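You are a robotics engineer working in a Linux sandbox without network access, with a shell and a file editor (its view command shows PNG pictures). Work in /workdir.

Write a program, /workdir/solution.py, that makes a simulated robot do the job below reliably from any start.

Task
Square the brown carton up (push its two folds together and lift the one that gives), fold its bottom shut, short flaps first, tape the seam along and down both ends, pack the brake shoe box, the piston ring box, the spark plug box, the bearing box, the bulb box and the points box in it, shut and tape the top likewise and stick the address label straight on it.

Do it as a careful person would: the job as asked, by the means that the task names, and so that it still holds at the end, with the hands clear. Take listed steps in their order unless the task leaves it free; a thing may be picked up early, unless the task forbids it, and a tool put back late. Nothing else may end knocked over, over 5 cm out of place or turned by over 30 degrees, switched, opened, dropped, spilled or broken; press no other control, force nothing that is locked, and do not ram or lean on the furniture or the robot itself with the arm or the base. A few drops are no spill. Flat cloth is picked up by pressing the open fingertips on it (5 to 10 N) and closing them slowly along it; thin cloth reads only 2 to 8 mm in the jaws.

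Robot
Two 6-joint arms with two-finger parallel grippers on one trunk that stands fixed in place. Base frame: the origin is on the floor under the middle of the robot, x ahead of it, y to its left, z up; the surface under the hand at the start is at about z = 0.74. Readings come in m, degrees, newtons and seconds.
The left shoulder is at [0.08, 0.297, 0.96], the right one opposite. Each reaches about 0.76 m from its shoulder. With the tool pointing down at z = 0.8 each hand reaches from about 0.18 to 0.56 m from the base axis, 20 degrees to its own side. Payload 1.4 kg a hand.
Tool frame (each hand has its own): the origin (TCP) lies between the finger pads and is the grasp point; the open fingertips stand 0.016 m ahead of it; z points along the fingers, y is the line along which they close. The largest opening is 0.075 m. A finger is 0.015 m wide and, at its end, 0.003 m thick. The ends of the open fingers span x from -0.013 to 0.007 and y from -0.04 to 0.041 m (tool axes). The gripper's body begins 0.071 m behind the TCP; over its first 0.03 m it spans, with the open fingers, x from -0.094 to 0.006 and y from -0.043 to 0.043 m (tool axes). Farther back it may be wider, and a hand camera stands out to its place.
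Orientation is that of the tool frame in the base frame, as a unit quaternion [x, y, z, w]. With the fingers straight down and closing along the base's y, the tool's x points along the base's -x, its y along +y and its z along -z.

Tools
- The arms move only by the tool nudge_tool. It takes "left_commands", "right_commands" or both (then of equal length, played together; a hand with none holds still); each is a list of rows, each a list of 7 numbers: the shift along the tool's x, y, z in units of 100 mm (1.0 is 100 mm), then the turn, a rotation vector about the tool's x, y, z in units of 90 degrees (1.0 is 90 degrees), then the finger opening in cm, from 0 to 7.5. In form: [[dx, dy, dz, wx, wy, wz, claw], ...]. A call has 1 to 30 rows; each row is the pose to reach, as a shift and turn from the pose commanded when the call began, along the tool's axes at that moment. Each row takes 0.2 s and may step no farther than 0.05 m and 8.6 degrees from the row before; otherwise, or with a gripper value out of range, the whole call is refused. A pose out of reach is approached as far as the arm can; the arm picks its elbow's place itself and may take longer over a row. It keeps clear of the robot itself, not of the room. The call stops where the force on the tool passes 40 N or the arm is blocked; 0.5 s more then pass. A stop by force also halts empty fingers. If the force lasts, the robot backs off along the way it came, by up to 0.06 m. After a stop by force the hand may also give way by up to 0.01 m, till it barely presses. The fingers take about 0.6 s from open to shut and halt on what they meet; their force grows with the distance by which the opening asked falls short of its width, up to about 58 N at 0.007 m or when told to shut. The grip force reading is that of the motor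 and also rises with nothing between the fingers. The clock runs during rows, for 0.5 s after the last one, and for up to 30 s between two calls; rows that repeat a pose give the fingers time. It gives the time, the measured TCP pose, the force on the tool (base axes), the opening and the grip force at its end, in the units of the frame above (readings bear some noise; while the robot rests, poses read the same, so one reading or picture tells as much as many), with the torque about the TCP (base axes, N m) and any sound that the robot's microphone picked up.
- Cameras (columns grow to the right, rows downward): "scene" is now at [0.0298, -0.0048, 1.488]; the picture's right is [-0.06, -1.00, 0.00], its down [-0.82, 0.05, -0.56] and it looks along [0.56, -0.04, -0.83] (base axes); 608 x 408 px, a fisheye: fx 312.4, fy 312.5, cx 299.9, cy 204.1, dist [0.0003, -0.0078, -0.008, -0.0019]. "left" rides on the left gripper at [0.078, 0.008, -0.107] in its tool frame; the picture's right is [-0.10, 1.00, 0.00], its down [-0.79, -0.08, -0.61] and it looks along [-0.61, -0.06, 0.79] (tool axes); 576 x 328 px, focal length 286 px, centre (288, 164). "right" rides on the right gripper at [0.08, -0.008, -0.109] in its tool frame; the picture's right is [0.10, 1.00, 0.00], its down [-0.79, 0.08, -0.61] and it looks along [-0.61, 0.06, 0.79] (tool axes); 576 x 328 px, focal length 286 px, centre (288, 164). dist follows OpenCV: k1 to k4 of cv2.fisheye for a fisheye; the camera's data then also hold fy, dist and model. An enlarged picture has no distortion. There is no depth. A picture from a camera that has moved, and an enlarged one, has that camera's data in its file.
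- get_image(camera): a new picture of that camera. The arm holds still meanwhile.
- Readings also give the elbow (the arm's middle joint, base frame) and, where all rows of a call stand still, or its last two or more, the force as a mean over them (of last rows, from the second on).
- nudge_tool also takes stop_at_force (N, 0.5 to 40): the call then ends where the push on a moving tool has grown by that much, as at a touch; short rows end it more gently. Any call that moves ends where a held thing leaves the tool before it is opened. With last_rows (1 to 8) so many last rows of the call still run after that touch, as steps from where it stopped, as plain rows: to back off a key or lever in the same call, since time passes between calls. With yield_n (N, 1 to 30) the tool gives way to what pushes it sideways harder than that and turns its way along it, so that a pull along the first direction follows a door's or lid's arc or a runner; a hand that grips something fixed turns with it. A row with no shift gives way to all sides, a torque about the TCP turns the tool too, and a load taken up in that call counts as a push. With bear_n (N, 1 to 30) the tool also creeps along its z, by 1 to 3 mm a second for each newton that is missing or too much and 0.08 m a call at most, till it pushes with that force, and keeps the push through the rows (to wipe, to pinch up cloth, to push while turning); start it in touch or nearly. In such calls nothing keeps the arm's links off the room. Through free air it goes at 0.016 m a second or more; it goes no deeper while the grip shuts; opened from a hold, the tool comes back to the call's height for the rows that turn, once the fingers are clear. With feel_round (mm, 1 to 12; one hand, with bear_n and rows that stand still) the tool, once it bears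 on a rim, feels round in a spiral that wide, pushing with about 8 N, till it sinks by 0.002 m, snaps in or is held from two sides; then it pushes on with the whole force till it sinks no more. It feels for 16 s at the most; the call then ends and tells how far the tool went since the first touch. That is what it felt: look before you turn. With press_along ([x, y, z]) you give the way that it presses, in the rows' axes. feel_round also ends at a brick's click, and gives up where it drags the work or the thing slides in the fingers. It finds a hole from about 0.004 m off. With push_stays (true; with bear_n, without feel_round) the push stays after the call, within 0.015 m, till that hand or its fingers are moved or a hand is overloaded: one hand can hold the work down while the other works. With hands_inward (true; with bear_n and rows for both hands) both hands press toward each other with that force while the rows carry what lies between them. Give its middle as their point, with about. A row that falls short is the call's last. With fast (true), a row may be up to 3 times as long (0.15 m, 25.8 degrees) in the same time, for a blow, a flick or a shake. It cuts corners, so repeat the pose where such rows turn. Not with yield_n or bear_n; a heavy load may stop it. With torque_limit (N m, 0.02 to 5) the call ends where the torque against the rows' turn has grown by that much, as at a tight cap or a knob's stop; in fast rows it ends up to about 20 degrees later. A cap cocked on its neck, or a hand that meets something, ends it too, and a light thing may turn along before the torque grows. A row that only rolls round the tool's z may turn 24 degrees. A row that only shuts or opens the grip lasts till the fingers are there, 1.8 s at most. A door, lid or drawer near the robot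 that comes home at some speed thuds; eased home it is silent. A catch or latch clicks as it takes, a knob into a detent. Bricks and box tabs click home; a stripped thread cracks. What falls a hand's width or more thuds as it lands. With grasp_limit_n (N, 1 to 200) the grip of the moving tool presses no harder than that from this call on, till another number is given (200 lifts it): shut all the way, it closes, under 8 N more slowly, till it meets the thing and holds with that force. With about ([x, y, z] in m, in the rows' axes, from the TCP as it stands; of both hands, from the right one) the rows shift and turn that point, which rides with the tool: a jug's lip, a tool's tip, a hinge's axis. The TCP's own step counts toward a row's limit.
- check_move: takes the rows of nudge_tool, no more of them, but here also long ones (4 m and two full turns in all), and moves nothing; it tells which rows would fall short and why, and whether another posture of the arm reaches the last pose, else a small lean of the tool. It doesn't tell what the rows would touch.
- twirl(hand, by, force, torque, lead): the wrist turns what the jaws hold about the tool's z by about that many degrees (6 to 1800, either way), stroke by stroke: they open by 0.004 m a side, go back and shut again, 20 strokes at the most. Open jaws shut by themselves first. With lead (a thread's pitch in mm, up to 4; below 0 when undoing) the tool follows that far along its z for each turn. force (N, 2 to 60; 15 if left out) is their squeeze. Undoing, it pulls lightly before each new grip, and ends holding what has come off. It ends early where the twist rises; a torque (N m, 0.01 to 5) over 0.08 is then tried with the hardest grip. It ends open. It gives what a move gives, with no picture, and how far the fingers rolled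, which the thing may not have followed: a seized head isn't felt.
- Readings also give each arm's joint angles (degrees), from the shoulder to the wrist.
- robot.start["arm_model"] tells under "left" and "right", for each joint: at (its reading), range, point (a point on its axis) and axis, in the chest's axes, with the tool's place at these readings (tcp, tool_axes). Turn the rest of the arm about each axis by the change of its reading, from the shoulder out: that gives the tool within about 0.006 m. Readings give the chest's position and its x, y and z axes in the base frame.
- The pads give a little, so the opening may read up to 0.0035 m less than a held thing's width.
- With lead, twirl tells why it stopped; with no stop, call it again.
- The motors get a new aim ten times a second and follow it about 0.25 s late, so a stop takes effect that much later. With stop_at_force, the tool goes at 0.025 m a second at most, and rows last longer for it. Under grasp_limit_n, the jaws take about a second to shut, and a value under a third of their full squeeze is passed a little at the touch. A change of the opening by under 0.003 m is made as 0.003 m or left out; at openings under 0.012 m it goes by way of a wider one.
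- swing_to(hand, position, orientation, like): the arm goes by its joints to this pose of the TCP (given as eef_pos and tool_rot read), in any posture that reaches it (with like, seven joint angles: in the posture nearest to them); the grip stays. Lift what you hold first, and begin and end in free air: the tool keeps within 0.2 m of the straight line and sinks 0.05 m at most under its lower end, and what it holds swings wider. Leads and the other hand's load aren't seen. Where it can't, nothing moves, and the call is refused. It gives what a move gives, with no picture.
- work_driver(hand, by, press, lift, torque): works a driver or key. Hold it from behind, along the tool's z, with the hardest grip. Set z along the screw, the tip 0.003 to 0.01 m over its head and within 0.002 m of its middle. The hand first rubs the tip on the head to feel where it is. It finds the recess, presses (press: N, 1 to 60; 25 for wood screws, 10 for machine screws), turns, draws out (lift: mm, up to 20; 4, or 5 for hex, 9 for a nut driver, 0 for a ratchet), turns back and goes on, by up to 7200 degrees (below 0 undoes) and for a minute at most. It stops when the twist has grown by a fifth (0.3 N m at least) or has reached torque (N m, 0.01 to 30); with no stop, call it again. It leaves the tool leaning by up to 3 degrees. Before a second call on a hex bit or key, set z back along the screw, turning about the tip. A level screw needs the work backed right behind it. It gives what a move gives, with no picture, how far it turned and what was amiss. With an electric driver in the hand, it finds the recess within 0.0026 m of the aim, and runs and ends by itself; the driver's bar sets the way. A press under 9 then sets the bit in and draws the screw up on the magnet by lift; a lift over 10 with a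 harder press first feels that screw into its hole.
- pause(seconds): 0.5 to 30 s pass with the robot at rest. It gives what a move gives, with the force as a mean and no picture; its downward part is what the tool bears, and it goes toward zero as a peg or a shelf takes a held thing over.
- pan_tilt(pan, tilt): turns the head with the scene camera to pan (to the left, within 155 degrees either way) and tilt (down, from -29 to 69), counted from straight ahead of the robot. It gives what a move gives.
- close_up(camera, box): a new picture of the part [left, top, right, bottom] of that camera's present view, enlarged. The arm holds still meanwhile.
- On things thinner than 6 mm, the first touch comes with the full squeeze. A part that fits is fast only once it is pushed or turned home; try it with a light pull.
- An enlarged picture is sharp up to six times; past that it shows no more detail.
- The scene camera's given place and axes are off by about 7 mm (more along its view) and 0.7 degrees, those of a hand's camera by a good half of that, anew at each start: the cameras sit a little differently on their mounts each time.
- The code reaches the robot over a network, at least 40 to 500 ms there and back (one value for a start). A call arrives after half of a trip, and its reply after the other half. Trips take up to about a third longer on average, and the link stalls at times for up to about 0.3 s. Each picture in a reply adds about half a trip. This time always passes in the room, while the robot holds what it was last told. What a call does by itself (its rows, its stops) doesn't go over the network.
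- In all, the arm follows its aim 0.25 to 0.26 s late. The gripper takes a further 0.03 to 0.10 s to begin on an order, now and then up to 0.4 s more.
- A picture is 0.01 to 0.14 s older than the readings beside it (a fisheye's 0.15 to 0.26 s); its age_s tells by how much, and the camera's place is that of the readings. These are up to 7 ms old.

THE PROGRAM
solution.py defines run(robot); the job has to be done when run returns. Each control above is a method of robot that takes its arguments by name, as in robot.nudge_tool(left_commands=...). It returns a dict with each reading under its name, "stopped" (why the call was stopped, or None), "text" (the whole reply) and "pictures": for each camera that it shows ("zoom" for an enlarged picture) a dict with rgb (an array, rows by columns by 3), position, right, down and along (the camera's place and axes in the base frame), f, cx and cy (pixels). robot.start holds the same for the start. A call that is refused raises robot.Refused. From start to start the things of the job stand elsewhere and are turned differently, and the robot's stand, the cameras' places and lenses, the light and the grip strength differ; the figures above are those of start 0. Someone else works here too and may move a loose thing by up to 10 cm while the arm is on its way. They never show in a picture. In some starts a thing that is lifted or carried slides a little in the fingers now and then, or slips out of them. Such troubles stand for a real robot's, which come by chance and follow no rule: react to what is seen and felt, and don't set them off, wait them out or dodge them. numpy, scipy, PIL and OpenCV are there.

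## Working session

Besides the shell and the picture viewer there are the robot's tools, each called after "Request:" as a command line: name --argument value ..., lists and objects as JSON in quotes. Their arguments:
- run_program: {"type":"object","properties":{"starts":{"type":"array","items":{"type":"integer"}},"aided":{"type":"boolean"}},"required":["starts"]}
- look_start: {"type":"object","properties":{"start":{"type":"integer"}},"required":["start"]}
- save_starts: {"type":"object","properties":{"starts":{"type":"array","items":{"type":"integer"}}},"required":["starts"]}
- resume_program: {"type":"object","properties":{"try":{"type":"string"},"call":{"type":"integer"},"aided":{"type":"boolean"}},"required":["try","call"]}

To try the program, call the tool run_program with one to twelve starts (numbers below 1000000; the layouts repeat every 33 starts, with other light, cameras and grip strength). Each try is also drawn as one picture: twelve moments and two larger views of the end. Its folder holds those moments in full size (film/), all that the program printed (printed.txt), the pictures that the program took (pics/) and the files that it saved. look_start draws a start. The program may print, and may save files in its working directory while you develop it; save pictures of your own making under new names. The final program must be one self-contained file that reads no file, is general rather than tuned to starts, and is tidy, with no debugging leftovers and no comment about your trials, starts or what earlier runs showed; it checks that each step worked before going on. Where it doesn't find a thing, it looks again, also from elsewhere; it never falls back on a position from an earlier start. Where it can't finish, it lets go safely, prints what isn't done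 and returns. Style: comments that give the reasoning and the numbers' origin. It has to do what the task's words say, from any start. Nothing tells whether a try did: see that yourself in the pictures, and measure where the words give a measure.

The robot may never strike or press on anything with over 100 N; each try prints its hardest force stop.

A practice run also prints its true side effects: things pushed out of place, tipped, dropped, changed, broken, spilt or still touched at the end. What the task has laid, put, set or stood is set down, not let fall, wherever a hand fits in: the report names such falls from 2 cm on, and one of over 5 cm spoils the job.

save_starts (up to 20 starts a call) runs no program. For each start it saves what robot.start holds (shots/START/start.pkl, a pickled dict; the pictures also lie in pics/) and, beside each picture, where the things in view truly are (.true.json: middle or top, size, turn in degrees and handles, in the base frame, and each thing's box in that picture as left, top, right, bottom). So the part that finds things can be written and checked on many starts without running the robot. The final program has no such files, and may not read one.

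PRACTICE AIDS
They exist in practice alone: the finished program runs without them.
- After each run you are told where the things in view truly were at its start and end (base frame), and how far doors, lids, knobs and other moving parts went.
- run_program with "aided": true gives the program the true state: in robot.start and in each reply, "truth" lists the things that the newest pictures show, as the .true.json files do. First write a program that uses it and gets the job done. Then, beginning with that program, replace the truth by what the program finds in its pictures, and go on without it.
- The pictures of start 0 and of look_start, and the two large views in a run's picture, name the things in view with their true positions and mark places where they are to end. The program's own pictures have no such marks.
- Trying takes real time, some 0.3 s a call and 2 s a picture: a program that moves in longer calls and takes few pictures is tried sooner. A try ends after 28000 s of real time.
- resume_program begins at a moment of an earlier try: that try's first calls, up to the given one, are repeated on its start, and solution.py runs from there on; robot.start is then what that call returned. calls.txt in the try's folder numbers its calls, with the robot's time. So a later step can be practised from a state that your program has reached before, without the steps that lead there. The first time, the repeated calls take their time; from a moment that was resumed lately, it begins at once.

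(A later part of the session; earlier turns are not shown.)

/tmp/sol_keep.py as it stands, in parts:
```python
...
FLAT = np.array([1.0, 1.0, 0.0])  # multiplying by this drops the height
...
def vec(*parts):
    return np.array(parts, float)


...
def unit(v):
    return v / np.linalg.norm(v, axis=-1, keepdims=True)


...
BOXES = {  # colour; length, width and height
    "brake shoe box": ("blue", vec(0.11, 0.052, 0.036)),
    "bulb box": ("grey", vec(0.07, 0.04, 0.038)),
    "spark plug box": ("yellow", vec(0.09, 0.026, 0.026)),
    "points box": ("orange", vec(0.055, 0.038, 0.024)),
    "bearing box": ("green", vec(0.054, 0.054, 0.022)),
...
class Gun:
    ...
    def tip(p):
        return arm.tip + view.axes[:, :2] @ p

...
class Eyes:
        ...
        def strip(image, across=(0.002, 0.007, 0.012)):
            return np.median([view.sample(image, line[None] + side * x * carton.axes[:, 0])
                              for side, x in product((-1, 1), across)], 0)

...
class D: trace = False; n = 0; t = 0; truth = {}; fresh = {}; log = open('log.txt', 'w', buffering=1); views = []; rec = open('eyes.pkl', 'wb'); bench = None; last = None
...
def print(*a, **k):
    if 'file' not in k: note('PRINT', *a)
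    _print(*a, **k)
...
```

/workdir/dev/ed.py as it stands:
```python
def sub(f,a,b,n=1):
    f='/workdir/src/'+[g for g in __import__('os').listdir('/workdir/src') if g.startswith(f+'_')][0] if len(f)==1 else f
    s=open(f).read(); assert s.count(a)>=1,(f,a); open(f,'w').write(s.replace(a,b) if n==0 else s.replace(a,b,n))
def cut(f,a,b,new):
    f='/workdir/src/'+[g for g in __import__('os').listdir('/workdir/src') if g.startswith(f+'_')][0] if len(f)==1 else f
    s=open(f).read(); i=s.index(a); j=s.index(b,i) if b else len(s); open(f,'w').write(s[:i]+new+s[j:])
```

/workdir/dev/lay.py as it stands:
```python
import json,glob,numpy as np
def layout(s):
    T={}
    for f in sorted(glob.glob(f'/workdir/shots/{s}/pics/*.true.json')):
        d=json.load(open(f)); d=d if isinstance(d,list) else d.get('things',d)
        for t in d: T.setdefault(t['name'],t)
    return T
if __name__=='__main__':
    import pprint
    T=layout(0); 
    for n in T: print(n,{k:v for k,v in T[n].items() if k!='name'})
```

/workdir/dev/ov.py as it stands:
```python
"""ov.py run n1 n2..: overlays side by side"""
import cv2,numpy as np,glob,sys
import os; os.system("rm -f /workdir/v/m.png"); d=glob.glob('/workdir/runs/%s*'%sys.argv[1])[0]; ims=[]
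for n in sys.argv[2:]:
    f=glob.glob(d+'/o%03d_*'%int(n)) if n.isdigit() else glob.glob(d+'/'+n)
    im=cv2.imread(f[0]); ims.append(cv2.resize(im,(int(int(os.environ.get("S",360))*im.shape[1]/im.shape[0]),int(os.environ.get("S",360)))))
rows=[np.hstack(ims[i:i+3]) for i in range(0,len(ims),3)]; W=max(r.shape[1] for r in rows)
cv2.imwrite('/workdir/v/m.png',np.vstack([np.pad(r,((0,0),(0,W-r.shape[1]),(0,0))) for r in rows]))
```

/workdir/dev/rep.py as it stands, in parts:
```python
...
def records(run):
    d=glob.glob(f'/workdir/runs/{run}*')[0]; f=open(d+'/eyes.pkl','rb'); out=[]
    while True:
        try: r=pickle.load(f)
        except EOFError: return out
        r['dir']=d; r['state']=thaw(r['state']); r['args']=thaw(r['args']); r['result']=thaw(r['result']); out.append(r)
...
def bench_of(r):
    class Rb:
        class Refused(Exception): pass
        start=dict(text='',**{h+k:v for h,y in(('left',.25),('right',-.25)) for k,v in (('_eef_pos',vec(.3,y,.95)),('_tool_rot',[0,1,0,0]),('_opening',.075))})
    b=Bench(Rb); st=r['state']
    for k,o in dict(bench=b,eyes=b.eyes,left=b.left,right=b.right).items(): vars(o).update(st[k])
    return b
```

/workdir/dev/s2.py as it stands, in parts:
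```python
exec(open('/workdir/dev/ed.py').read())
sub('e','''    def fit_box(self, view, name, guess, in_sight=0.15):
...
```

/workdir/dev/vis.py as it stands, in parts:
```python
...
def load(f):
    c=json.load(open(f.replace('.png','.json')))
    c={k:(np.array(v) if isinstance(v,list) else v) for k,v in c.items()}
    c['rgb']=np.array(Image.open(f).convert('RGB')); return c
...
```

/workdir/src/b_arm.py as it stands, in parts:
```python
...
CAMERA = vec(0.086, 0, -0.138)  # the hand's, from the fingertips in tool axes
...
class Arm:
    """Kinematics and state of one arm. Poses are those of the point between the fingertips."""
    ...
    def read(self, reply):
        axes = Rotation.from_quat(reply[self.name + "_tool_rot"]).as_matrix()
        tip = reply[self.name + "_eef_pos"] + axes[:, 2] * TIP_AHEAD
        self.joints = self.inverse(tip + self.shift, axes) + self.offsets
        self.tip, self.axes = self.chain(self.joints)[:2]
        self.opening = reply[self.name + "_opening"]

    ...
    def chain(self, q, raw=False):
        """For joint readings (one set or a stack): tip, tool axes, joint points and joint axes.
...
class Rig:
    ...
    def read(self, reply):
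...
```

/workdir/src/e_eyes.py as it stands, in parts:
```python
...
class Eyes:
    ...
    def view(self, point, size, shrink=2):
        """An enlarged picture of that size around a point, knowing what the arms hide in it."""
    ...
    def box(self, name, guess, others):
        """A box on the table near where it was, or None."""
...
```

```bash
cd /workdir/dev; cat /tmp/d1.txt /tmp/d2.txt | awk '/== start/{s=$3; next} {print s, $0}' | grep -a "TROUBLE\|Error\|card\|lean\|wall" | cut -c1-150 | head -30; grep -c "gun back" /tmp/d1.txt /tmp/d2.txt; python mk.py 99 137_start142:12 137_start140:12
```

```text
0    packing the boxes  {'lean': (12, 'left', [0.36, 0.1, 0.97], 'miss 0')} l:bul(10,20) l:poi(30,16) l:spa(20,22) l:bra(10,26) l:bea(34,22) >0.42,0.3
1    packing the boxes  {'lean': (12, 'left', [0.36, 0.1, 0.97], 'miss 0')} l:bul(10,20) l:poi(30,16) l:spa(20,22) l:bra(42,40,l7,s0) >0.38,0.36 l:bra
2    standing it on its top  {'lean': (3, 'left', [0.53, 0.02, 1.03], 'miss 0')}
2    packing the boxes  {'lean': (15, 'left', [0.4, 0.1, 0.97], 'miss 0'), 'lpoi': -0.012} l:bul(10,20) l:spa(20,22) l:poi(38,14) >0.40,0.38 l:poi(30,
3    packing the boxes  {'lean': (10, 'left', [0.36, 0.1, 0.96], 'miss 0')} l:poi(5,16) l:bul(10,20) l:spa(20,22) l:bra(10,26) l:bea(0,20) l:pis(20,20
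4    squaring the carton  {'lean': (5, 'right', [0.47, 0.14, 0.91], 'miss 0')}
4    standing it on its top  {'lean': (3, 'left', [0.53, 0.02, 1.03], 'miss 0')}
4    packing the boxes  {'lean': (15, 'left', [0.4, 0.1, 0.97], 'miss 0'), 'lbra': -0.018} l:poi(30,16) l:bul(10,20) l:spa(20,22) TURN bra l:bra(54,40
5    packing the boxes  {'lean': (12, 'left', [0.36, 0.1, 0.97], 'miss 0'), 'lspa': -0.01} l:bul(10,20) l:poi(30,16) l:spa(2,14) >0.44,0.33 l:spa(20,2
6    packing the boxes  {'lean': (12, 'left', [0.36, 0.1, 0.97], 'miss 0')} l:bul(10,20) l:poi(30,16) l:bra(25,26) l:spa(42,40,l0,s-10) >0.37,0.41 l:s
7    packing the boxes  {'lean': (15, 'left', [0.4, 0.1, 0.97], 'miss 0')} l:spa(20,22) l:bul(10,20) l:poi(30,16) l:bra(38,40) >0.44,0.29 l:bra(10,26)
8    packing the boxes  {'lean': (12, 'left', [0.36, 0.1, 0.97], 'miss 0')} l:poi(30,16) l:bul(10,20) l:spa(20,22) l:bra(10,26) l:bea(0,20) l:pis(0,20
9    packing the boxes  {'lean': (12, 'left', [0.36, 0.1, 0.97], 'miss 0')} l:poi(30,16) l:bul(10,20) l:spa(20,22) l:bra(-2,40,l7,s0) >0.45,0.35 l:bra
10    packing the boxes  {'lean': (12, 'left', [0.36, 0.1, 0.97], 'miss 0'), 'lspa': -0.011} l:bra(10,26) l:bul(10,20) l:poi(30,16) TURN spa l:spa(42,
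11    packing the boxes  {'lean': (12, 'left', [0.36, 0.1, 0.97], 'miss 0')} l:poi(30,16) l:spa(20,22) l:bul(10,20) l:bra(26,40,l-7,s-10) >0.42,0.38 l
12    packing the boxes  {'lean': (12, 'left', [0.36, 0.1, 0.97], 'miss 0'), 'lbra': -0.014} l:poi(30,16) l:bul(10,20) l:spa(20,22) TURN bra l:bra(42,
13    packing the boxes  {'lean': (12, 'left', [0.36, 0.1, 0.97], 'miss 0'), 'lspa': -0.011} l:bul(10,20) l:bra(10,26) l:poi(30,16) TURN spa l:spa(42,
14    packing the boxes  {'lean': (12, 'left', [0.36, 0.1, 0.97], 'miss 0'), 'lpoi': -0.012} l:bul(10,20) l:bra(10,26) l:spa(20,22) l:poi(42,14) >0.42
15    packing the boxes  {'lean': (12, 'left', [0.36, 0.1, 0.97], 'miss 0')} l:bul(10,20) l:poi(30,16) l:spa(20,22) l:bra(15,26) l:bea(0,20) l:pis(0,2
16    packing the boxes  {'lean': (12, 'left', [0.36, 0.1, 0.97], 'miss 0')} l:spa(20,22) l:bul(10,20) l:poi(30,16) l:bra(46,40) >0.44,0.41 l:bra(10,2
17    standing it on its top  {'lean': (3, 'left', [0.53, 0.02, 1.03], 'miss 0')}
17    packing the boxes  {'lean': (15, 'left', [0.4, 0.1, 0.97], 'miss 0'), 'lspa': -0.012} l:bul(10,20) l:poi(30,16) l:bra(56,40,l-7,s0) >0.43,0.33 l
18    packing the boxes  {'lean': (12, 'left', [0.36, 0.1, 0.97], 'miss 0')} l:spa(10,22) l:bul(10,20) l:poi(30,16) l:bra(10,26) l:bea(0,20) l:pis(0,2
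19    packing the boxes  {'lean': (11, 'left', [0.36, 0.1, 0.96], 'miss 0')} l:bul(10,20) l:poi(15,16) l:bra(10,26) l:spa(20,22) l:bea(26,22) >0.49,0.
20    packing the boxes  {'lean': (12, 'left', [0.36, 0.1, 0.97], 'miss 0')} l:spa(20,22) l:bul(10,20) l:poi(30,16) l:bra(10,26) l:bea(0,20) l:pis(0,2
21    packing the boxes  {'lean': (12, 'left', [0.36, 0.1, 0.97], 'miss 0')} l:bul(10,20) l:poi(30,16) l:spa(20,22) l:bra(54,40) >0.42,0.38 l:bra(10,2
22    packing the boxes  {'lean': (11, 'left', [0.36, 0.1, 0.96], 'miss 0')} l:poi(15,16) l:spa(20,22) l:bul(10,20) l:bra(25,26) l:bea(0,20) l:pis(0,2
22    sticking on the label  {'rfeeder': -0.034, 'rwall': -0.011}
23    packing the boxes  {'lean': (12, 'left', [0.36, 0.1, 0.97], 'miss 0')} l:spa(20,22) l:bra(10,26) l:poi(30,16) l:bul(-2,35,l-16,s0) >0.42,0.38 l:
24    packing the boxes  {'lean': (12, 'left', [0.36, 0.1, 0.97], 'miss 0')} l:poi(30,16) l:bra(10,26) l:spa(20,22) l:bul(38,35) >0.47,0.40 l:bul(10,2
/tmp/d1.txt:17
/tmp/d2.txt:16
137_start142 resume at call 803
137_start140 resume at call 717
```

```bash
cd /workdir/dev; cat > /tmp/x1.py <<'E'

_ts=taping_spot
def taping_spot(bench):
    if abs(bench.rig.robot.start['t']-1330)<2 and not getattr(D,'laid',0): return vec(0.395,0.03,0)
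    return _ts(bench)
_lt=lay_tape
def lay_tape(bench):
    D.laid=1; _lt(bench)
E
X=/tmp/x1.py python mk.py 99 137_start142:12 137_start140:12
```

```text
137_start142 resume at call 803
137_start140 resume at call 717
```

Request:
resume_program --try "137_start142" --call 803

```text
start 142: the program ran to its end; ended at 1894 s after 318 calls; force stops 0; side effects: none; picture: runs/139_start142/film.png
truly, at the start (base frame, m): brake shoe box middle [0.386, 0.327, 0.758], turned -57.0 degrees; brown carton inside top [0.42, 0.093, 0.818], turned -99.0 degrees; piston ring box middle [0.558, 0.271, 0.749], turned 4.0 degrees; spark plug box middle [0.695, 0.277, 0.753], turned -90.0 degrees; bearing box middle [0.673, 0.413, 0.751], turned 94.0 degrees; bulb box middle [0.442, 0.529, 0.759], turned 35.0 degrees; points box middle [0.514, 0.414, 0.752], turned -67.0 degrees; address label middle [0.692, -0.375, 0.815], turned -90.0 degrees; brown carton back bottom flap middle [0.354, -0.048, 0.751], turned to 0.0 degrees (shut 90.0, open 0.0); brown carton back wall middle [0.442, -0.061, 0.751], turned to 178.0 degrees (shut 90.0, open 0.0); brown carton front bottom flap middle [0.377, 0.1, 0.742], turned to 0.0 degrees (shut 90.0, open 0.0); brown carton left bottom flap middle [0.386, 0.134, 0.748], turned to 0.0 degrees (shut 90.0, open 0.0); brown carton left wall middle [0.47, 0.121, 0.748], turned to 2.0 degrees (shut 90.0, open 0.0); brown carton back top flap middle [0.529, -0.075, 0.751], turned to 0.0 degrees (shut 90.0, open 0.0); brown carton front top flap middle [0.552, 0.073, 0.742], turned to 0.0 degrees (shut 90.0, open 0.0); brown carton left top flap middle [0.554, 0.108, 0.748], turned to 0.0 degrees (shut 90.0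, open 0.0)
truly, at the end (base frame, m): brown carton middle [0.389, 0.096, 0.792], turned 32.0 degrees; brake shoe box middle [0.461, 0.038, 0.765], turned 123.0 degrees; brown carton inside top [0.429, 0.031, 0.748], turned 32.0 degrees; piston ring box middle [0.443, 0.012, 0.814], turned 32.0 degrees; spark plug box middle [0.51, 0.057, 0.76], turned 114.0 degrees; bearing box middle [0.443, 0.01, 0.794], turned -148.0 degrees; bulb box middle [0.424, -0.005, 0.765], turned 125.0 degrees; points box middle [0.383, -0.04, 0.759], turned -49.0 degrees; address label middle [0.444, 0.008, 0.845], turned -56.0 degrees; red tape gun middle [0.498, -0.254, 0.769], turned -5.0 degrees; brown carton back top flap middle [0.449, -0.002, 0.843], turned to 90.2 degrees (shut 90.0, open 0.0); brown carton left top flap middle [0.367, -0.008, 0.839], turned to 90.4 degrees (shut 90.0, open 0.0); brown carton back wall middle [0.469, -0.035, 0.792], turned to 89.9 degrees (shut 90.0, open 0.0); label feeder middle [0.718, -0.375, 0.777], turned -90.0 degrees
truly, parts that move: brown carton back bottom flap turns from 90 (shut) to 0 (open) degrees: 0 at the start, -5.6 to 90.4 on the way, 90 at the end; brown carton back wall turns from 90 (shut) to 0 (open) degrees: 178 at the start, 45 to 178 on the way, 89.9 at the end; brown carton front bottom flap turns from 90 (shut) to 0 (open) degrees: 0 at the start, -0.4 to 90.4 on the way, 90 at the end; brown carton left bottom flap turns from 90 (shut) to 0 (open) degrees: 0 at the start, 0 to 154.3 on the way, 89.7 at the end; brown carton left wall turns from 90 (shut) to 0 (open) degrees: 2 at the start, 2 to 135 on the way, 90.1 at the end; brown carton back top flap turns from 90 (shut) to 0 (open) degrees: 0 at the start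, -2 to 90.4 on the way, 90.2 at the end; brown carton front top flap turns from 90 (shut) to 0 (open) degrees: 0 at the start, -1.5 to 90.4 on the way, 90.2 at the end; brown carton left top flap turns from 90 (shut) to 0 (open) degrees: 0 at the start, 0 to 152.4 on the way, 90.4 at the end
a pose was out of reach; trying again
Done.
calls 1121 t 1894.2 real 1745
```

```bash
cd /workdir; grep -a "PRINT" runs/137_start134/log.txt runs/137_start143/log.txt | cut -c1-130; n=$(grep -a "PRINT stopped" runs/137_start134/log.txt | head -1 | awk '{print $1}'); dev/m 137_start134 $((n-8)) $((n+75)) | grep -av "^[0-9]* \(bra\|pis\|spa\|bul\|poi\)" | cut -c1-130
```

```text
runs/137_start134/log.txt:124  183.0 PRINT stopped in row 7 (left hand): the held thing left the tool; the commanded pose is now t
runs/137_start134/log.txt:178  259.4 PRINT the bearing box is not in the hand; trying again
runs/137_start134/log.txt:202  297.7 PRINT the bearing box is not in the hand; trying again
runs/137_start134/log.txt:227  336.9 PRINT the bearing box is not in the hand; trying again
runs/137_start134/log.txt:534  902.3 PRINT the tape has not been laid in one piece; trying again
runs/137_start134/log.txt:1181 2067.3 PRINT Done.
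runs/137_start143/log.txt:122  158.6 PRINT the bearing box is not in the hand; trying again
runs/137_start143/log.txt:916 1513.8 PRINT Done.
118 l [.487 .277 .804] e[3 1 6] o50.2 
119 OFFSET l spa [2. -5.] y3 q.96 [-1. 45. 78. 54. 89. 48.]
120 l [.485 .272 .804] e[-1 1 1] o50.2 
121 l [.49 .272 .769] e[5 1 6] o50.2 
122 l [.487 .272 .764] e[2 1 1] o50.2 
123 l [.485 .27 .759] e[-1 0 -3] o25.3 
124 ! stopped in row 7 (left hand): the held thing left the tool; the commanded pose is now the measured one stopped in row 7 (lef
124 l [.479 .271 .824] e[0 0 0] 
124 PRINT stopped in row 7 (left hand): the held thing left the tool; the commanded pose is now the measured one; trying again
125 l [.479 .271 .824] e[0 0 0] r [.503 -.298 1.132] e[0 0 0] 
135 bearing box (array([.586, .182, .751]), -28)
136 > shift_box spark plug box
137 > carry_box spark plug box
137 > take_box spark plug box
140 l [.472 .272 .816] e[4 3 9] o50.6 
141 OFFSET l spa [6. -2.] y2 q.96 [-1. 41. 82. 54. 90. 46.]
142 l [.469 .27 .805] e[-5 2 3] o50.6 
143 l [.475 .269 .804] e[1 1 3] o50.6 
144 l [.476 .268 .804] e[2 0 2] o50.6 
145 l [.478 .268 .802] e[4 0 0] o50.6 
146 l [.474 .268 .798] e[0 0 -3] o50.6 
147 l [.476 .267 .762] e[2 -1 0] o50.6 
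148 l [.475 .267 .76] e[0 -1 -2] o50.6 
149 l [.474 .267 .76] e[0 -1 -2] o25.3 
150 l [.465 .267 .821] e[-9 0 -16] o25.3 
152 l [.396 .303 .781] e[3 -2 4] o25.3 
153 l [.395 .304 .778] e[2 -1 1] o25.3 
154 l [.394 .304 .776] e[0 -1 0] o25.3 
155 l [.395 .304 .76] e[1 -1 6] o25.3 
156 l [.395 .304 .76] e[1 -1 10] o25.3 
157 l [.392 .304 .75] e[-2 -1 0] o52.1 
158 l [.385 .304 .82] e[-9 -1 -10] o52.1 
164 bearing box (array([.586, .182, .751]), -27)
165 > shift_box bearing box
166 bearing box (array([.586, .182, .751]), -28)
166 > carry_box bearing box
166 > take_box bearing box
168 bearing box (array([.586, .182, .751]), -27)
169 l [.587 .187 .796] e[-1 1 0] 
170 OFFSET l bea [12. 10.] y3 q.97 [18. 69. 36. 72. 92. -99.]
171 l [0.6 .192 .809] e[0 -5 5] 
172 l [.598 .197 .799] e[-2 0 -5] 
173 l [.602 .197 .804] e[1 0 0] 
174 l [.597 .199 .76] e[-4 2 -5] 
175 l [.602 .196 .77] e[2 0 6] 
176 l [.603 .197 .767] e[2 0 3] 
177 l [.601 .199 .765] e[1 2 1] 
178 l [.601 .198 .765] e[1 1 1] 
178 PRINT the bearing box is not in the hand; trying again
179 l [.601 .198 .766] e[0 0 0] r [.503 -.299 1.132] e[0 1 0] 
180 l [.599 .197 .804] e[-1 0 -2] 
188 bearing box (array([.588, .181, .751]), -30)
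189 > shift_box bearing box
190 bearing box (array([.588, .181, .751]), -29)
190 > carry_box bearing box
190 > take_box bearing box
192 bearing box (array([.588, .181, .751]), -29)
193 l [.593 .184 .804] e[3 -1 8] 
194 OFFSET l bea [11. 10.] y4 q.96 [19. 67. 39. 70. 96. -98.]
195 l [.602 .191 .809] e[1 -5 4] 
196 l [.599 .196 0.8] e[-2 1 -5] 
197 l [0.6 .196 .805] e[-1 1 0] 
198 l [.605 .194 .776] e[4 -1 11] 
199 l [.597 .197 .755] e[-4 2 -10] 
```

```bash
cd /workdir; grep -a "^17[78] \|^20[12] \|^22[67] \|^2[3-6][0-9] .*\(OFFSET\|o[0-6]\|>\)" runs/137_start134/log.txt | cut -c1-110 | head -20;  grep -a "^11[3-9] \|^12[0-2] " runs/137_start143/log.txt | cut -c1-110; grep -n "^BOXES" -A10 src/*.py | cut -c1-130; sed -n 1,135p src/g_boxes.py
```

```text
177  257.3      l [0.601 0.199 0.765] e[1 2 1] r0 o0.0 
178  259.4      l [0.601 0.198 0.765] e[1 1 1] r0 o74.8 
178  259.4 PRINT the bearing box is not in the hand; trying again
201  295.6      l [0.603 0.195 0.769] e[ 2 -1  4] r1 o0.0 
202  297.7      l [0.603 0.195 0.769] e[ 2 -1  4] r1 o74.8 
202  297.7 PRINT the bearing box is not in the hand; trying again
226  334.8      l [0.599 0.192 0.765] e[-1  1  1] r0 o0.0 
227  336.9      l [0.599 0.192 0.767] e[0 1 3] r0 o75.0 
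227  336.9 PRINT the bearing box is not in the hand; trying again
238  347.6 > shift_box bearing box
239  347.6 > carry_box bearing box
239  347.6 > take_box bearing box
243  359.2 OFFSET l bea [11. 10.] y3 q0.96 [ 19.  67.  39.  70.  96. -99.]
252  372.3      l [0.601 0.196 0.762] e[-1  0 -3] r0 o54.1 
253  374.4      l [0.598 0.198 0.83 ] e[ -3   2 -10] r0 o53.9 
256  387.3      l [0.429 0.45  0.776] e[-1  0  2] r1 o53.5 
257  388.4      l [0.429 0.451 0.774] e[-1  0  1] r1 o53.5 
258  390.1      l [0.432 0.447 0.76 ] e[ 1 -3  9] r1 o53.5 
259  391.4      l [0.432 0.447 0.759] e[ 2 -4 12] r1 o53.5 
260  393.5      l [0.427 0.445 0.815] e[ -3  -6 -13] r2 o53.5 
113  143.5 bearing box (array([0.515, 0.32 , 0.751]), -43)
114  144.7      l [0.515 0.324 0.805] e[3 0 9] r1 o74.9 
115  144.7 OFFSET l bea [-0.  6.] y3 q0.95 [  1.  54.  63.  62.  90. -42.]
116  145.6      l [0.514 0.327 0.804] e[ 2 -3  3] r1 o74.9 
117  146.6      l [0.512 0.328 0.801] e[ 0 -1  1] r1 o74.9 
118  148.4      l [0.514 0.329 0.765] e[2 0 5] r1 o74.9 
119  149.4      l [0.514 0.329 0.763] e[2 0 3] r1 o74.9 
120  150.4      l [0.514 0.329 0.763] e[2 0 3] r1 o74.9 
121  156.6      l [0.505 0.326 0.763] e[-7 -3  3] r1 o0.0 
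122  158.6      l [0.513 0.333 0.763] e[1 4 3] r1 o74.9 
122  158.6 PRINT the bearing box is not in the hand; trying again
src/d_things.py:11:BOXES = {  # colour; length, width and height
src/d_things.py-12-    "brake shoe box": ("blue", vec(0.11, 0.052, 0.036)),
src/d_things.py-13-    "bulb box": ("grey", vec(0.07, 0.04, 0.038)),
src/d_things.py-14-    "spark plug box": ("yellow", vec(0.09, 0.026, 0.026)),
src/d_things.py-15-    "points box": ("orange", vec(0.055, 0.038, 0.024)),
src/d_things.py-16-    "bearing box": ("green", vec(0.054, 0.054, 0.022)),
src/d_things.py-17-    "piston ring box": ("red", vec(0.056, 0.056, 0.018)),
src/d_things.py-18-}
src/d_things.py-19-GUN, LABEL = "tape gun", "label"
src/d_things.py-20-LABEL_HALF, LABEL_HEIGHT = vec(0.057, 0.038, 0), 0.815  # its x points from the free end inwards
src/d_things.py-21-
# ------------------------------------------------------------------------------------------ boxes

@dataclass
class Berth:
    """A box's place in the carton and how it is held for it.

    The hand fits into the carton only upright and in its near half, and its camera stops it 4 cm
    above the floor. So a box is taken by its near end with the fingers tilted forwards: with the
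    hand upright again, its far end reaches down to the floor.
    """

    along: float  # where along the carton
    lean: float  # of the hand towards the nearer end wall, to keep its body off it
    floor: float  # the height of what it is put on, above the carton's floor
    tilt: float  # of the fingers when they take it
    height: float  # of the fingertips above its underside
    inset: float  # of the fingertips from its near end


# The low boxes go to the ends and the stack to the middle, which leaves the short flaps room to be
# bent in past level.
BERTHS = {
    "spark plug box": Berth(-0.077, -18, 0, 20, 0.013, 0.022),
    "points box": Berth(0.075, 18, 0, 30, 0.013, 0.016),
    "brake shoe box": Berth(-0.032, 0, 0, 10, 0.019, 0.026),
    "bulb box": Berth(0.026, 0, 0, 10, 0.021, 0.02),
    "bearing box": Berth(0, 0, 0.038, 0, 0.009, 0.02),
    "piston ring box": Berth(0, 0, 0.06, 0, 0.007, 0.02),
}
BOX_GRIP = 20  # N: holds the heaviest box by its end, and dents none


@dataclass
class Grasp:
    """A way to take a box across its y, or with arrays for fields, many ways."""

    box: Block
    tilt: float  # of the fingers, towards the box's x
    inset: float
    height: float
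    lean: float = 0.0  # the jaws may be out of level and askew; shutting, they bring the box round
    skew: float = 0.0

    @property
    def jaws(self):
        return min(WIDE, 2 * self.box.half[1] + 0.024)

    @property
    def draw(self):
        """A short hold may not bear the box, so it is first drawn this much nearer."""
        return 0.017 * (self.inset < 0.015)

    def pose(self):
        box = self.box
        inset, height = np.array(self.inset)[..., None], np.array(self.height)[..., None]
        return (box.centre + (inset - box.half[0]) * box.axes[..., 0] + (height - box.half[2]) * Z,
                box.axes @ rot(Z, self.skew) @ rot(X, self.lean) @ rot(Y, -self.tilt) @ DOWN)

    def ease(self, bench, arm, things):
        tips, axes = self.pose()
        ease = bench.ease_from_above(arm, tips, axes, things, self.jaws)
        # Tilted for reach, the hand is least sure of its place: its camera keeps 2 cm off boxes.
        camera = np.c_[tips + axes @ CAMERA, 0 * ease + 0.035]
        for item in bench.items.values():
            if any(item is thing for thing in things):
                ease[(self.tilt > 35) & (item.gap(camera) < 0)] = 0
        return ease

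    def carried_to(self, place):
        """The hold that this grasp ends in, with the box at another place."""
        return replace(self, box=place, inset=self.inset + self.draw, lean=0, skew=0)

    def pick(self, index):
        return replace(self, **{key: value[index] for key, value in vars(self).items()
                                if isinstance(value, np.ndarray)})


def facings(box):
    """The box with its x along each way from which the jaws can span it."""
    turns = [Block(box.centre, box.axes @ rot(Z, 90 * k), box.half[[k % 2, 1 - k % 2, 2]])
             for k in range(4)]
    return [turn for turn in turns if 2 * turn.half[1] < WIDE - 0.015]


def packing_grasp(bench, name, box, things):
    """The left hand's grasp for putting a box in its berth, or None if it lies awkwardly."""
    berth, found = BERTHS[name], [(0.6, None)]
    tilts = np.arange(-5.0, min(berth.tilt + 21, 31), 5)
    for facing in facings(box):
        if facing.half[0] >= facing.half[1] and facing.axes[0, 0] > -0.3:
            grasps = Grasp(facing, tilts, berth.inset, berth.height)
            ease = grasps.ease(bench, bench.left, things)
            merit = np.minimum(ease, 1.1) - 0.01 * abs(tilts - berth.tilt) * (ease > 0.9)
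            found.append((merit.max(), grasps.pick(merit.argmax())))
    return max(found, key=lambda f: f[0])[1]


def carrying_grasps(bench, box, things):
    """The plainest grasp for each arm, facing and tilt, the best first."""
    found = []
    for arm, facing in product(bench.arms, facings(box)):
        half = facing.half
        # Tilted beyond 50 degrees for reach, the hand has to stay high, or its camera would touch.
        tilt, depth = np.c_[grid(range(-10, 51, 4), half[2:]),
                            grid(range(52, 59, 2), {half[2], 0.009, 0.0065})]
        k, inset, lean, skew = grid(range(len(tilt)), (0.009, 0.014, 0.022, min(half[0], 0.04)),
                                    (-16, -7, 0, 7, 16), (-20, -10, 0, 10, 20))
        tilt, depth = tilt[k.astype(int)], depth[k.astype(int)]
        grasps = Grasp(facing, tilt, inset, 0, lean, skew)
        rise = grasps.jaws / 2 * abs(sin(lean))
        grasps.height = np.maximum(0.005 + 0.007 * abs(sin(tilt)) + rise, 2 * half[2] - depth)
        # How far below the box's top, and beyond its near end, the worse placed finger is.
        depth = 2 * half[2] - grasps.height - rise
        overlap = inset - half[1] * abs(sin(skew) / cos(skew))
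        ease = grasps.ease(bench, arm, things)
        usable = (ease > 0.3) & (depth > 0.006) & (overlap > 0.008)
        merit = (np.minimum(ease, 1.2) - 0.006 * abs(tilt) - 0.02 * abs(lean) - 0.02 * abs(skew)
                 + np.minimum(overlap / half[0], 0.7) + np.minimum(depth / 0.01, 1)
                 - 0.2 * (half[0] < half[1]))
        for low in range(-10, 59, 12):
            if (group := np.flatnonzero(usable & (tilt >= low) & (tilt < low + 12))).size:
                best = group[merit[group].argmax()]
                found.append((merit[best], arm, grasps.pick(best)))
    return sorted(found, key=lambda f: -f[0])


def take_box(bench, arm, name, grasp):
    rig, box = bench.rig, grasp.box
    offset = bench.descend(arm, name, Goal(*grasp.pose(), grasp.jaws))
    box = replace(box, centre=box.centre + offset)
    if grasp.draw:
        rig.grip([arm], BOX_GRIP)
        goal, start, along = arm.aim, arm.tip, box.axes[:, 0]
        rig.move({arm: goal.moved(-grasp.draw * along)}, step=0.005, hold=1)
        box = replace(box, centre=box.centre + along * ((arm.tip - start) @ along))
```

```bash
cd /workdir; grep -n "def hand_view" -A75 src/e_eyes.py | cut -d- -f2- | cut -c1-104; grep -n "def fit_box" -A22 src/e_eyes.py | cut -d- -f2-; sed -n 135,150p src/g_boxes.py
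```

```text
151:    def hand_view(self, arm):
        """The picture of a hand's camera, which is placed by the calibrated pose of the hand."""
        reply = self.rig.read(self.rig.robot.get_image(camera=arm.name))
        view = View(reply["pictures"][arm.name], *self.hands[arm.name])
        tip, axes, _, _ = arm.chain(arm.joints, raw=True)
        turn = arm.axes @ axes.T
        view.position, view.axes = arm.tip + turn @ (view.position - tip), turn @ view.axes
        return view

    def calibrate_hand(self, arm):
        """A hand camera's colour cast and mounting error, from the shut fingers on bare table."""
        view, (mount, cast) = self.hand_view(arm), self.hands[arm.name]
        table = view.cover(np.r_[arm.tip, 0][None], 0.03)
        fingers = view.draw([arm.tip + FINGERS @ arm.axes.T]) > 0
        tone = view.light + view.chroma.sum(-1)  # the fingers are both darker and greyer
        level = (np.median(tone[table & ~fingers]) + np.median(tone[table & fingers])) / 2
        if (shift := fingertip_shift(view, arm, (level - tone) / 0.1)) is not None:
            mount = mount - np.r_[shift, np.zeros(4)]
        cast = cast + np.median(view.chroma[table & ~fingers], 0) - WOOD_COLOUR
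        self.hands[arm.name] = mount, cast

    def carton(self, guesses, others=()):
        """The carton, as whichever of the guesses explains the picture best once fitted to it."""
        tumbled = type(guesses[0]) is not type(guesses[-1])
        for size in (0.56, 0.9):
            view = self.view(guesses[0].blocks()[0].centre + 0.02 * Z, size)
            view.hidden |= (view.draw(others) > 0) | view.mask(*BRIGHT_COLOURS)  # tape, boxes
            if guesses[0].taped:  # it may bear the label
                view.hidden |= view.mask("grey") & (view.draw(guesses[0].parts()) > 0)
            likeness = view.likeness_to_card()
            card = (likeness > 0) & ~view.hidden
            # What the card encloses is its dark inside, the boxes in it or the label.
            enclosed = binary_fill_holes(binary_closing(card, iterations=2))
            view.hidden |= (view.glare | enclosed) & ~card
            weights = np.where(view.hidden, 0, likeness)
            patches = view.patches(card, 0.0035)
            if not patches:
                continue

            def fitted(guess, rank):
                prior = np.r_[0, 0, 0, 2e-4, [3e-4] * 4][:len(guess.scales)]
                p, score = view.fit(weights, lambda p: guess.having(p).parts(), guess.numbers(),
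                                    guess.scales, prior)
                shape = view.draw(guess.having(p).parts())
                area = sum(weights[rows, columns].sum()
                           for columns, rows in map(np.transpose, patches)
                           if len(rows) > 0.2 * shape.sum() or shape[rows, columns].mean() > 0.3)
                quality = score / max(area, (weights * shape).clip(0).sum(), 1)
                quality -= 0.1 * (tumbled and not top_agrees(view, guess.having(p)))
                return quality - 0.008 * rank, guess.having(p)  # a near tie goes to the likelier

            found = [fitted(guess, rank) for rank, guess in enumerate(guesses)]
            # If it has moved, or may have been turned over, start also from where the colour is.
            if max(f[0] for f in found) < 0.95 or tumbled:
                for (rank, guess), turn in product(enumerate(guesses), (0, -30, 30)):
                    pixels = np.argwhere(view.draw(guess.parts()))[:, ::-1].mean(0)
                    now, before = view.locate(vec(np.vstack(patches).mean(0), pixels), TABLE + 0.08)
                    found.append(fitted(replace(guess, centre=guess.centre + now - before,
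                                                yaw=guess.yaw + turn), rank))
            quality, best = max(found, key=lambda f: f[0])
            if quality > 0.9:
                return best
        return None

    def short_flaps_down(self, carton):
        """For the left flap and the right. The outline doesn't tell, as the camera sees them
        nearly edge on. Shut, they are brighter than the gap between them: by 0.5 or more in the
        logarithm."""
        view = self.view(carton.at(0, 0, 0), 0.4)
        square = grid(np.linspace(0, 0.06, 8), np.linspace(-0.015, 0.015, 8), [0]).T @ carton.axes.T
        points = vec(*(carton.at(0, along, -CARD) + square for along in (0, 0.07, -0.07)))
        light = np.median(view.sample(view.light, points), 1)
        card = view.sample(view.mask("card"), points[1:]).mean(1)
        return (light[1:] > light[0] + 0.2) & (card > 0.6)

    def seam_taped(self, carton):
239:    def fit_box(self, view, name, guess, in_sight=0.15, ways=(X, Y)):
        """A box fitted by turning a guess and shifting it these ways, and how well it stands out
        from the table around it; that counts only if such a share of it is in sight."""
        def posed(p):
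            return Block(guess.centre + p[:-1] @ ways, guess.axes @ rot(Z, p[-1]), guess.half)

        colour = BOXES[name][0]
        foreign = view.mask("wood", "card", *(c for c in BRIGHT_COLOURS if c != colour))
        if colour in ("orange", "yellow"):  # glare on their tops gives them the carton's colour
            foreign &= ~(view.mask("card") & (view.light > view.table_light() + 0.1))
        foreign = cv2.morphologyEx(foreign.astype(np.uint8), cv2.MORPH_OPEN,
                                   view.brush(guess.centre, 0.004))  # print is not table
        weights = (1.0 - 2 * foreign) * ~view.hidden
        scales = vec(*[0.006] * len(ways), 10)
        box = posed(view.fit(weights, lambda p: posed(p).parts(), 0 * scales, scales, 1e-4)[0])
        outline = view.draw([box.corners()]) > 0
        around = view.draw([replace(box, half=box.half + 0.006).corners()]) > 0
        inside, around = outline & ~view.hidden, around & ~outline & ~view.hidden
        if (inside.sum() <= in_sight * outline.sum() or not around.any()
                or view.mask(colour)[inside].mean() < 0.12):
            return 0, box
        return weights[inside].mean() - weights[around].clip(0).mean(), box

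        box = replace(box, centre=box.centre + along * ((arm.tip - start) @ along))
        rig.release([arm], grasp.jaws)
        rig.move({arm: replace(goal, jaws=None)}, step=0.005, hold=1)
    axes = (rot(Y, -grasp.tilt) @ DOWN).T
    centre = axes @ ((box.centre - arm.tip) @ box.axes * (1, 0, 1))  # the jaws centre it
    bench.lift(arm, Load(name, Block(centre, axes, box.half), box, 2 * box.half[1]), BOX_GRIP)


def free_places(bench, box, things, spacing):
    """A stack of places at which a box and the fingers beside it keep a spacing from all else."""
    edge, cell = bench.eyes.edge, 0.005
    xs, ys = np.arange(edge - 0.1, 0.85, cell), np.arange(-0.25, 0.8, cell)
    cells = grid(xs, ys, [TABLE + 0.004], [0]).T.reshape(len(xs), len(ys), 4)
    room = np.min([thing.gap(cells) for thing in things] + [cells[..., 0] - edge + spacing], 0)
    x, y, yaw = grid(np.arange(edge + 0.04, 0.68, 0.015), np.arange(-0.1, 0.64, 0.015),
                     range(-105, 106, 15))
```

```bash
cd /workdir; sed -n '/def box_offset/,/^    def [a-z]*(/p' src/e_eyes.py | head -24; cat > dev/s_.py <<'E'
exec(open('/workdir/dev/rep.py').read())
from collections import defaultdict
S=defaultdict(list)
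for run in sorted(glob.glob('/workdir/runs/13[57]_*')):
  out=[]
  for r in records(os.path.basename(run)):
    if r['name']=='box_offset':
        out.append('%s%.0f'%(r['args'][1][:2],r['result'][2]*1e3)); S[r['args'][1]].append(r['result'][2]*1e3)
  print(run[-3:],*out)
for k,v in S.items(): print(k,np.mean(v).round(1),np.std(v).round(1))
E
python dev/s_.py; S=576 python dev/ov.py 137_start134 170
```

```text
    def box_offset(self, arm, name, box):
        """How far from its reckoned place the hand above a box sees it; zero if it doesn't."""
        view = self.hand_view(arm)
        fingers = placed(hand_spheres(arm.opening, arm.side)[:FINGER_SPHERES], arm.tip, arm.axes)
        view.hidden = cv2.dilate(view.draw([fingers[::2, :3], fingers[1::2, :3]]),
                                 view.brush(arm.tip, 0.008)) > 0
        ways = frame(box.centre - view.position, arm.axes[:, 1]).T
        guesses = [replace(box, centre=box.centre + aside * ways[1]) for aside in (0, 0.02, -0.02)]
        quality, seen = max((self.fit_box(view, name, guess, ways=ways) for guess in guesses),
                            key=lambda f: f[0])
        return (seen.centre - box.centre) * (quality > 0.6)

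    def boxes(self, names, others):
101 bu5 sp5 sp6 be9 pi0
103 po2 sp4 po1 bu2 sp2 br5 be5 br0 br6 br7 br2 br3 br3 be5 pi0 pi3
104 bu-4 po-0 pi1 po-4 sp-3 bu-1 br2 br-1 be-0 pi0
105 pi8 be0 bu4 po4 br6 br-0 sp2 sp3 be11 pi9
106 pi2 sp-1 po-1 sp-2 po-1 bu-3 br-1 be2 pi1
111 pi6 sp-6 bu3 be7 po6
116 bu1 be6 be3 pi5 pi5 po4 bu3 br3 br2 sp3 sp2 sp2 be5 pi4
119 po4 sp1 pi3 be3 bu-0 sp-2 po-1 br1 be4 pi4
120 bu-1 bu-0 sp2 po7 sp0 br7 bu-1 po4 bu4 be10 be4 pi8 pi3
123 pi4 sp3 br7 po1 br5 sp0 bu2 bu3 be7 pi6
128 pi-1 br-2 br-1 br-0 br-1 br-2 be0 sp-2 po-4 bu-4 po-3 br-3 sp-5 be0 pi-2
131 sp-7 be-2 pi6 po2 po-5 bu-7 sp-7 br-1 be-6 pi-6
132 po4 sp4 br6 pi5 bu2 sp-1 po1 br6 be4 be7 pi4
133 sp2 po4 bu2 pi4 bu2 po-2 sp2 br4 br4 be5 pi2
134 bu8 sp9 sp-1 be13 be14 be13 be14 pi0 sp4 bu6 po3 po-0 br4 br7 be8 pi9
135 be12 sp12 po3 pi2 bu4 sp4 br6 po8 po4 be10 pi10
136 po0 sp1 sp2 pi0 pi1 po-0 bu-0 sp2 br0 be3 br6 br1 be4 pi4
137 bu-8 pi0 sp-6 bu-5 po-4 br-1 br-3 be-2 pi-4
138 pi2 be0 bu-2 po-1 br0 sp0 sp-3 be3 pi3
139 pi2 sp3 po2 sp2 po2 bu-1 br3 be4 pi2
140 po5 bu4 be8 pi5 sp4 po-1 bu3 sp2 br5 be6 pi4
141 po-6 be-2 pi-3 po-7 bu-4 sp-3 br-0 br-4 be-4 pi-4
142 br2 po-1 pi3 br1 bu-2 po-2 sp2 sp5 sp-4 be-0 be-1 pi3
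143 po7 be9 be10 po0 sp5 bu5 br8 br6 be10 pi3 pi8
bulb box 0.5 3.8
spark plug box 1.0 4.0
bearing box 4.9 5.0
piston ring box 2.8 3.4
points box 0.8 3.5
brake shoe box 2.3 3.3
```

View /workdir/v/m.png

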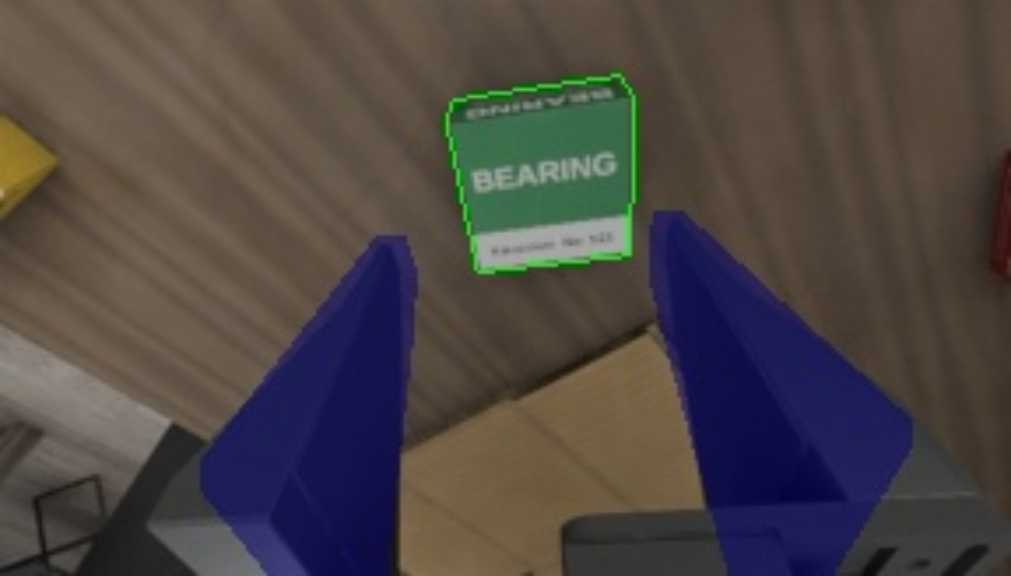

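```bash
cd /workdir; cat > dev/s_.py <<'E'
exec(open('/workdir/dev/rep.py').read())
from collections import defaultdict
S=defaultdict(set)
for f in glob.glob('/workdir/shots/*/pics/*.true.json'):
    d=json.load(open(f)); d=d if isinstance(d,list) else d.get('things',d)
    for t in d:
        if t['name'] in BOXES: S[t['name']].add(tuple(t['size']))
print(dict(S))
A=[]
for run in sorted(glob.glob('/workdir/runs/13[57]_*')):
  rows=[]
  L={int(l.split()[0]):l for l in open(run+'/log.txt',errors='ignore') if 'OFFSET' in l}
  for r in records(os.path.basename(run)):
    if r['name']=='box_offset':
        q=np.array([float(x) for x in L[r['n']].split('[')[-1].strip(' ]\n').split()]); a=Arm('left' if ' l ' in L[r['n']] else 'right'); tip,ax=a.chain(q)[:2]
        bias={'be':4.2,'pi':2.1,'br':1.6}.get(r['args'][1][:2],0)
        rows.append((np.degrees(np.arccos(-ax[2,2])),r['result'][2]*1e3-bias,tip[0]))
  rows=np.array(rows); m=np.median(rows[rows[:,0]<31,1]); A+= [(t,z-m,z,x) for t,z,x in rows]
  print(run[-3:],'%.0f'%m,end=' | ')
A=np.array(A); print()
for lo,hi in((0,12),(12,31),(31,45),(45,70)):
    k=(A[:,0]>=lo)&(A[:,0]<hi); print(lo,hi,k.sum(),'rel',A[k,1].mean().round(1),A[k,1].std().round(1),A[k,1].min().round(),A[k,1].max().round(),'abs',A[k,2].std().round(1),A[k,2].min().round(),A[k,2].max().round())
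E
python dev/s_.py
```

```text
{'brake shoe box': {(0.11, 0.052, 0.036)}, 'piston ring box': {(0.056, 0.056, 0.018)}, 'spark plug box': {(0.09, 0.026, 0.026)}, 'bearing box': {(0.054, 0.054, 0.022)}, 'bulb box': {(0.07, 0.04, 0.038)}, 'points box': {(0.055, 0.038, 0.024)}}
101 5 | 103 1 | 104 -3 | 105 4 | 106 -1 | 111 3 | 116 1 | 119 -0 | 120 0 | 123 3 | 128 -3 | 131 -7 | 132 3 | 133 2 | 134 7 | 135 5 | 136 0 | 137 -6 | 138 -1 | 139 0 | 140 3 | 141 -6 | 142 -1 | 143 6 | 
0 12 139 rel 0.2 1.8 -8.0 7.0 abs 4.3 -10.0 12.0
12 31 71 rel -0.3 2.0 -6.0 4.0 abs 3.3 -7.0 6.0
31 45 28 rel -0.1 3.6 -7.0 7.0 abs 3.5 -7.0 7.0
45 70 23 rel 0.3 5.1 -10.0 11.0 abs 3.0 -4.0 5.0
```

```bash
cd /workdir; cat > dev/s_.py <<'E'
exec(open('/workdir/dev/rep.py').read())
A=[];B=[]
for run in sorted(glob.glob('/workdir/runs/13[57]_*')):
  L={int(l.split()[0]):l for l in open(run+'/log.txt',errors='ignore') if 'OFFSET' in l}; E={'left':[0],'right':[0]}
  for r in records(os.path.basename(run)):
    if r['name']=='box_offset' and r['result'].any():
        q=np.array([float(x) for x in L[r['n']].split('[')[-1].strip(' ]\n').split()]); b=bench_of(r); a=b.left if ' l ' in L[r['n']] else b.right; tip,ax=a.chain(q)[:2]
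        o=r['result']; s=unit(r['args'][2].centre+o-tip-ax@CAMERA); t=np.degrees(np.arccos(-ax[2,2]))
        if s[2]<-.6: E[a.name].append(o[2]/s[2]); h=unit(s*FLAT); B.append((t,s[2],o@h*1e3,(o-s*E[a.name][-1])@h*1e3))
        else: A.append((t,s[2],o@s*1e3,np.mean(E[a.name])*1e3,len(E[a.name])-1))
A=np.array(A);B=np.array(B)
print(len(A),'tilt',A[:,0].min(),A[:,0].max(),'corr',np.corrcoef(A[:,2],A[:,3])[0,1],A[:,2].mean(),A[:,2].std(),(A[:,2]-A[:,3]).mean(),(A[:,2]-A[:,3]).std(),(A[:,4]==0).mean())
print(len(B),'tilt',B[:,0].max(),B[:,2].mean(),B[:,2].std(),B[:,3].mean(),B[:,3].std())
E
python dev/s_.py; sed -n 1,22p src/e_eyes.py
```

```text
29 tilt 29.497078698942314 65.07995274675152 corr 0.6954038118843379 1.1832351468180924 6.125432868985501 2.6185186499656137 4.605573193111007 0.0
222 tilt 34.561015066379866 -1.2296210679051256 5.651144194568946 -0.0959663017825393 5.137972658795401
# ------------------------------------------------------------------------------------------ sight

HEAD_TILT = 55  # from here the whole table is in view
STATION = 1.1  # this job has so much of the table, from the wall; beyond lie another job's parts
BRIGHT_COLOURS = ("blue", "green", "red", "orange", "yellow")
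# The last 0.04 of the shut fingers in tool axes: a wedge, measured in enlarged pictures.
FINGERS = vec(*((x, side * y, z) for z, back, y in ((0, -0.0047, 0.0013), (-0.04, -0.0363, 0.0085))
                for x in (back, 0.007) for side in (-1, 1)))


def long_way(points):
    """The bearing, within 90 degrees of straight ahead, along which the points spread most."""
    return wrap(bearing(np.linalg.eigh(np.cov(points[:, :2].T))[1][:, 1]), 180)


def top_agrees(view, carton):
    """Lying or standing, the carton has much the same outline. But an open top is as dark as the
    table, card is brighter by 0.4 or more in the logarithm, and a taped seam is orange."""
    corners = np.vstack(carton.parts())
    strip = grid(np.linspace(-0.02, 0.02, 8), np.linspace(-0.07, 0.07, 16), [0]).T @ carton.axes.T
    points = corners.mean(0) * FLAT + corners[:, 2].max() * Z + strip[None]
    shut = np.median(view.sample(view.light, points)) > view.table_light() + 0.25
```

```bash
cd /workdir; grep -n "self.hands = " -B3 -A3 src/e_eyes.py; cat > /tmp/e.py <<'E'
exec(open('/workdir/dev/ed.py').read())
sub('e','''        return (seen.centre - box.centre) * (quality > 0.6)
''','''        if quality < 0.6:
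            return np.zeros(3)
        # The camera's place along its view is in doubt by 1 cm. Where it looks down steeply, the
        # hand's height is known better than that, and so shows the error.
        offset, sight = seen.centre - box.centre, unit(seen.centre - view.position)
        errors = self.range_errors[arm.name]
        if sight[2] > -0.6:
            return offset - sight * np.mean(errors)
        errors.append(offset[2] / sight[2])
        return offset - sight * errors[-1]
''')
E
python /tmp/e.py; sed -n '/^def pack_box/,/^def packing_place/p' src/g_boxes.py
```

```text
51-    def __init__(self, rig):
52-        self.rig = rig
53-        self.mount, self.cast = np.zeros(6), np.zeros(2)
54:        self.hands = {arm.name: (self.mount, self.cast) for arm in rig.arms}  # for their cameras
55-        self.pan = self.head = self.edge = self.wall = self.card = None
56-
57-    def turn(self, pan):
def pack_box(bench, name, grasp):
    rig, arm, berth, carton = bench.rig, bench.left, BERTHS[name], bench.carton
    take_box(bench, arm, name, grasp)
    held = arm.load.thing
    axes = carton.axes @ rot(X, berth.lean) @ rot(Y, 3) @ DOWN
    # The box ends 10 mm from the near wall, and the hand's body as far from the far one.
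    hangs = -(held.corners() @ axes[2]).min()
    height = max(TABLE + 2 * CARD + berth.floor + hangs, 0.785 + 0.0003 * abs(berth.lean))
    inside = Goal(carton.at(-0.038, berth.along, 0) * FLAT + height * Z, axes)
    clear = carton.top + FLAP + 0.015 + hangs

    def at(z):
        return inside.moved(axes[:, 2] * (z - height) / axes[2, 2])

    bench.approach({arm: at(clear)})
    bench.check_hold(arm)
    for z in np.linspace(clear, height, 4)[1:]:
        rig.move({arm: at(z)}, step=0.012, turn=4, hold=1)
        arm.correct([X, Y] if z < height + 0.01 else np.eye(3))
    bench.let_go(arm, arm.load.width + 0.007)
    rig.move({arm: at(clear)}, step=0.015)
    bench.rest(arm)


def pack_next(bench):
    """Pack a box that lies handy, or else make one lie so. The stack comes last."""
    slide(bench, packing_place(bench))
    bench.see_boxes()
    lowest = min(BERTHS[name].floor for name in bench.boxes())
    names = sorted((name for name in bench.boxes() if BERTHS[name].floor == lowest),
                   key=lambda name: norm(bench.items[name].centre - bench.left.base))

    def grasp(name):
        return packing_grasp(bench, name, bench.items[name], bench.things(bench.items[name]))

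    name = next(filter(grasp, names), names[0])
    carton = bench.carton.blocks()[0]  # the carton hides what lies close behind it
    zone = [Block(carton.centre + 0.08 * X, carton.axes, carton.half + (0.1, 0.045, 0))]
    try:
        bench.see(name)
    except Trouble as trouble:
        print(f"{trouble}; moving the carton aside")
    else:
        if grasp(name):
            return pack_box(bench, name, grasp(name))
        if any(shift_box(bench, other, zone) for other in names):
            return
        if not carrying_grasps(bench, bench.items[name], bench.fixtures):
            raise Trouble(f"the {name} is out of reach")
    # The box may be hidden by the carton, or lie too close to it for the hand.
    slide(bench, replace(bench.carton, centre=bench.spot - 0.02 * Y, yaw=-70))
    if not shift_box(bench, name, zone):
        raise Trouble(f"the {name} can't be got at")


def pack(bench):
    for _ in range(4 * len(BOXES)):
        if not bench.boxes():
            return
        bench.attempt(pack_next, tries=3)
    raise Trouble("the boxes don't come to hand")
```

```bash
cd /workdir; cat > /tmp/e.py <<'E'
exec(open('/workdir/dev/ed.py').read())
sub('e','''# for their cameras
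''','''# for their cameras
        self.range_errors = {arm.name: [0.0] for arm in rig.arms}
''')
E
python /tmp/e.py; awk 'length>100' src/*.py; cd dev; python mk.py 99; Q=1 python dry.py 10 | tail -2
```

```text
   sticking on the label  {'rfeeder': -0.036}
   putting the tape gun back  {} >0.54,-0.25
```

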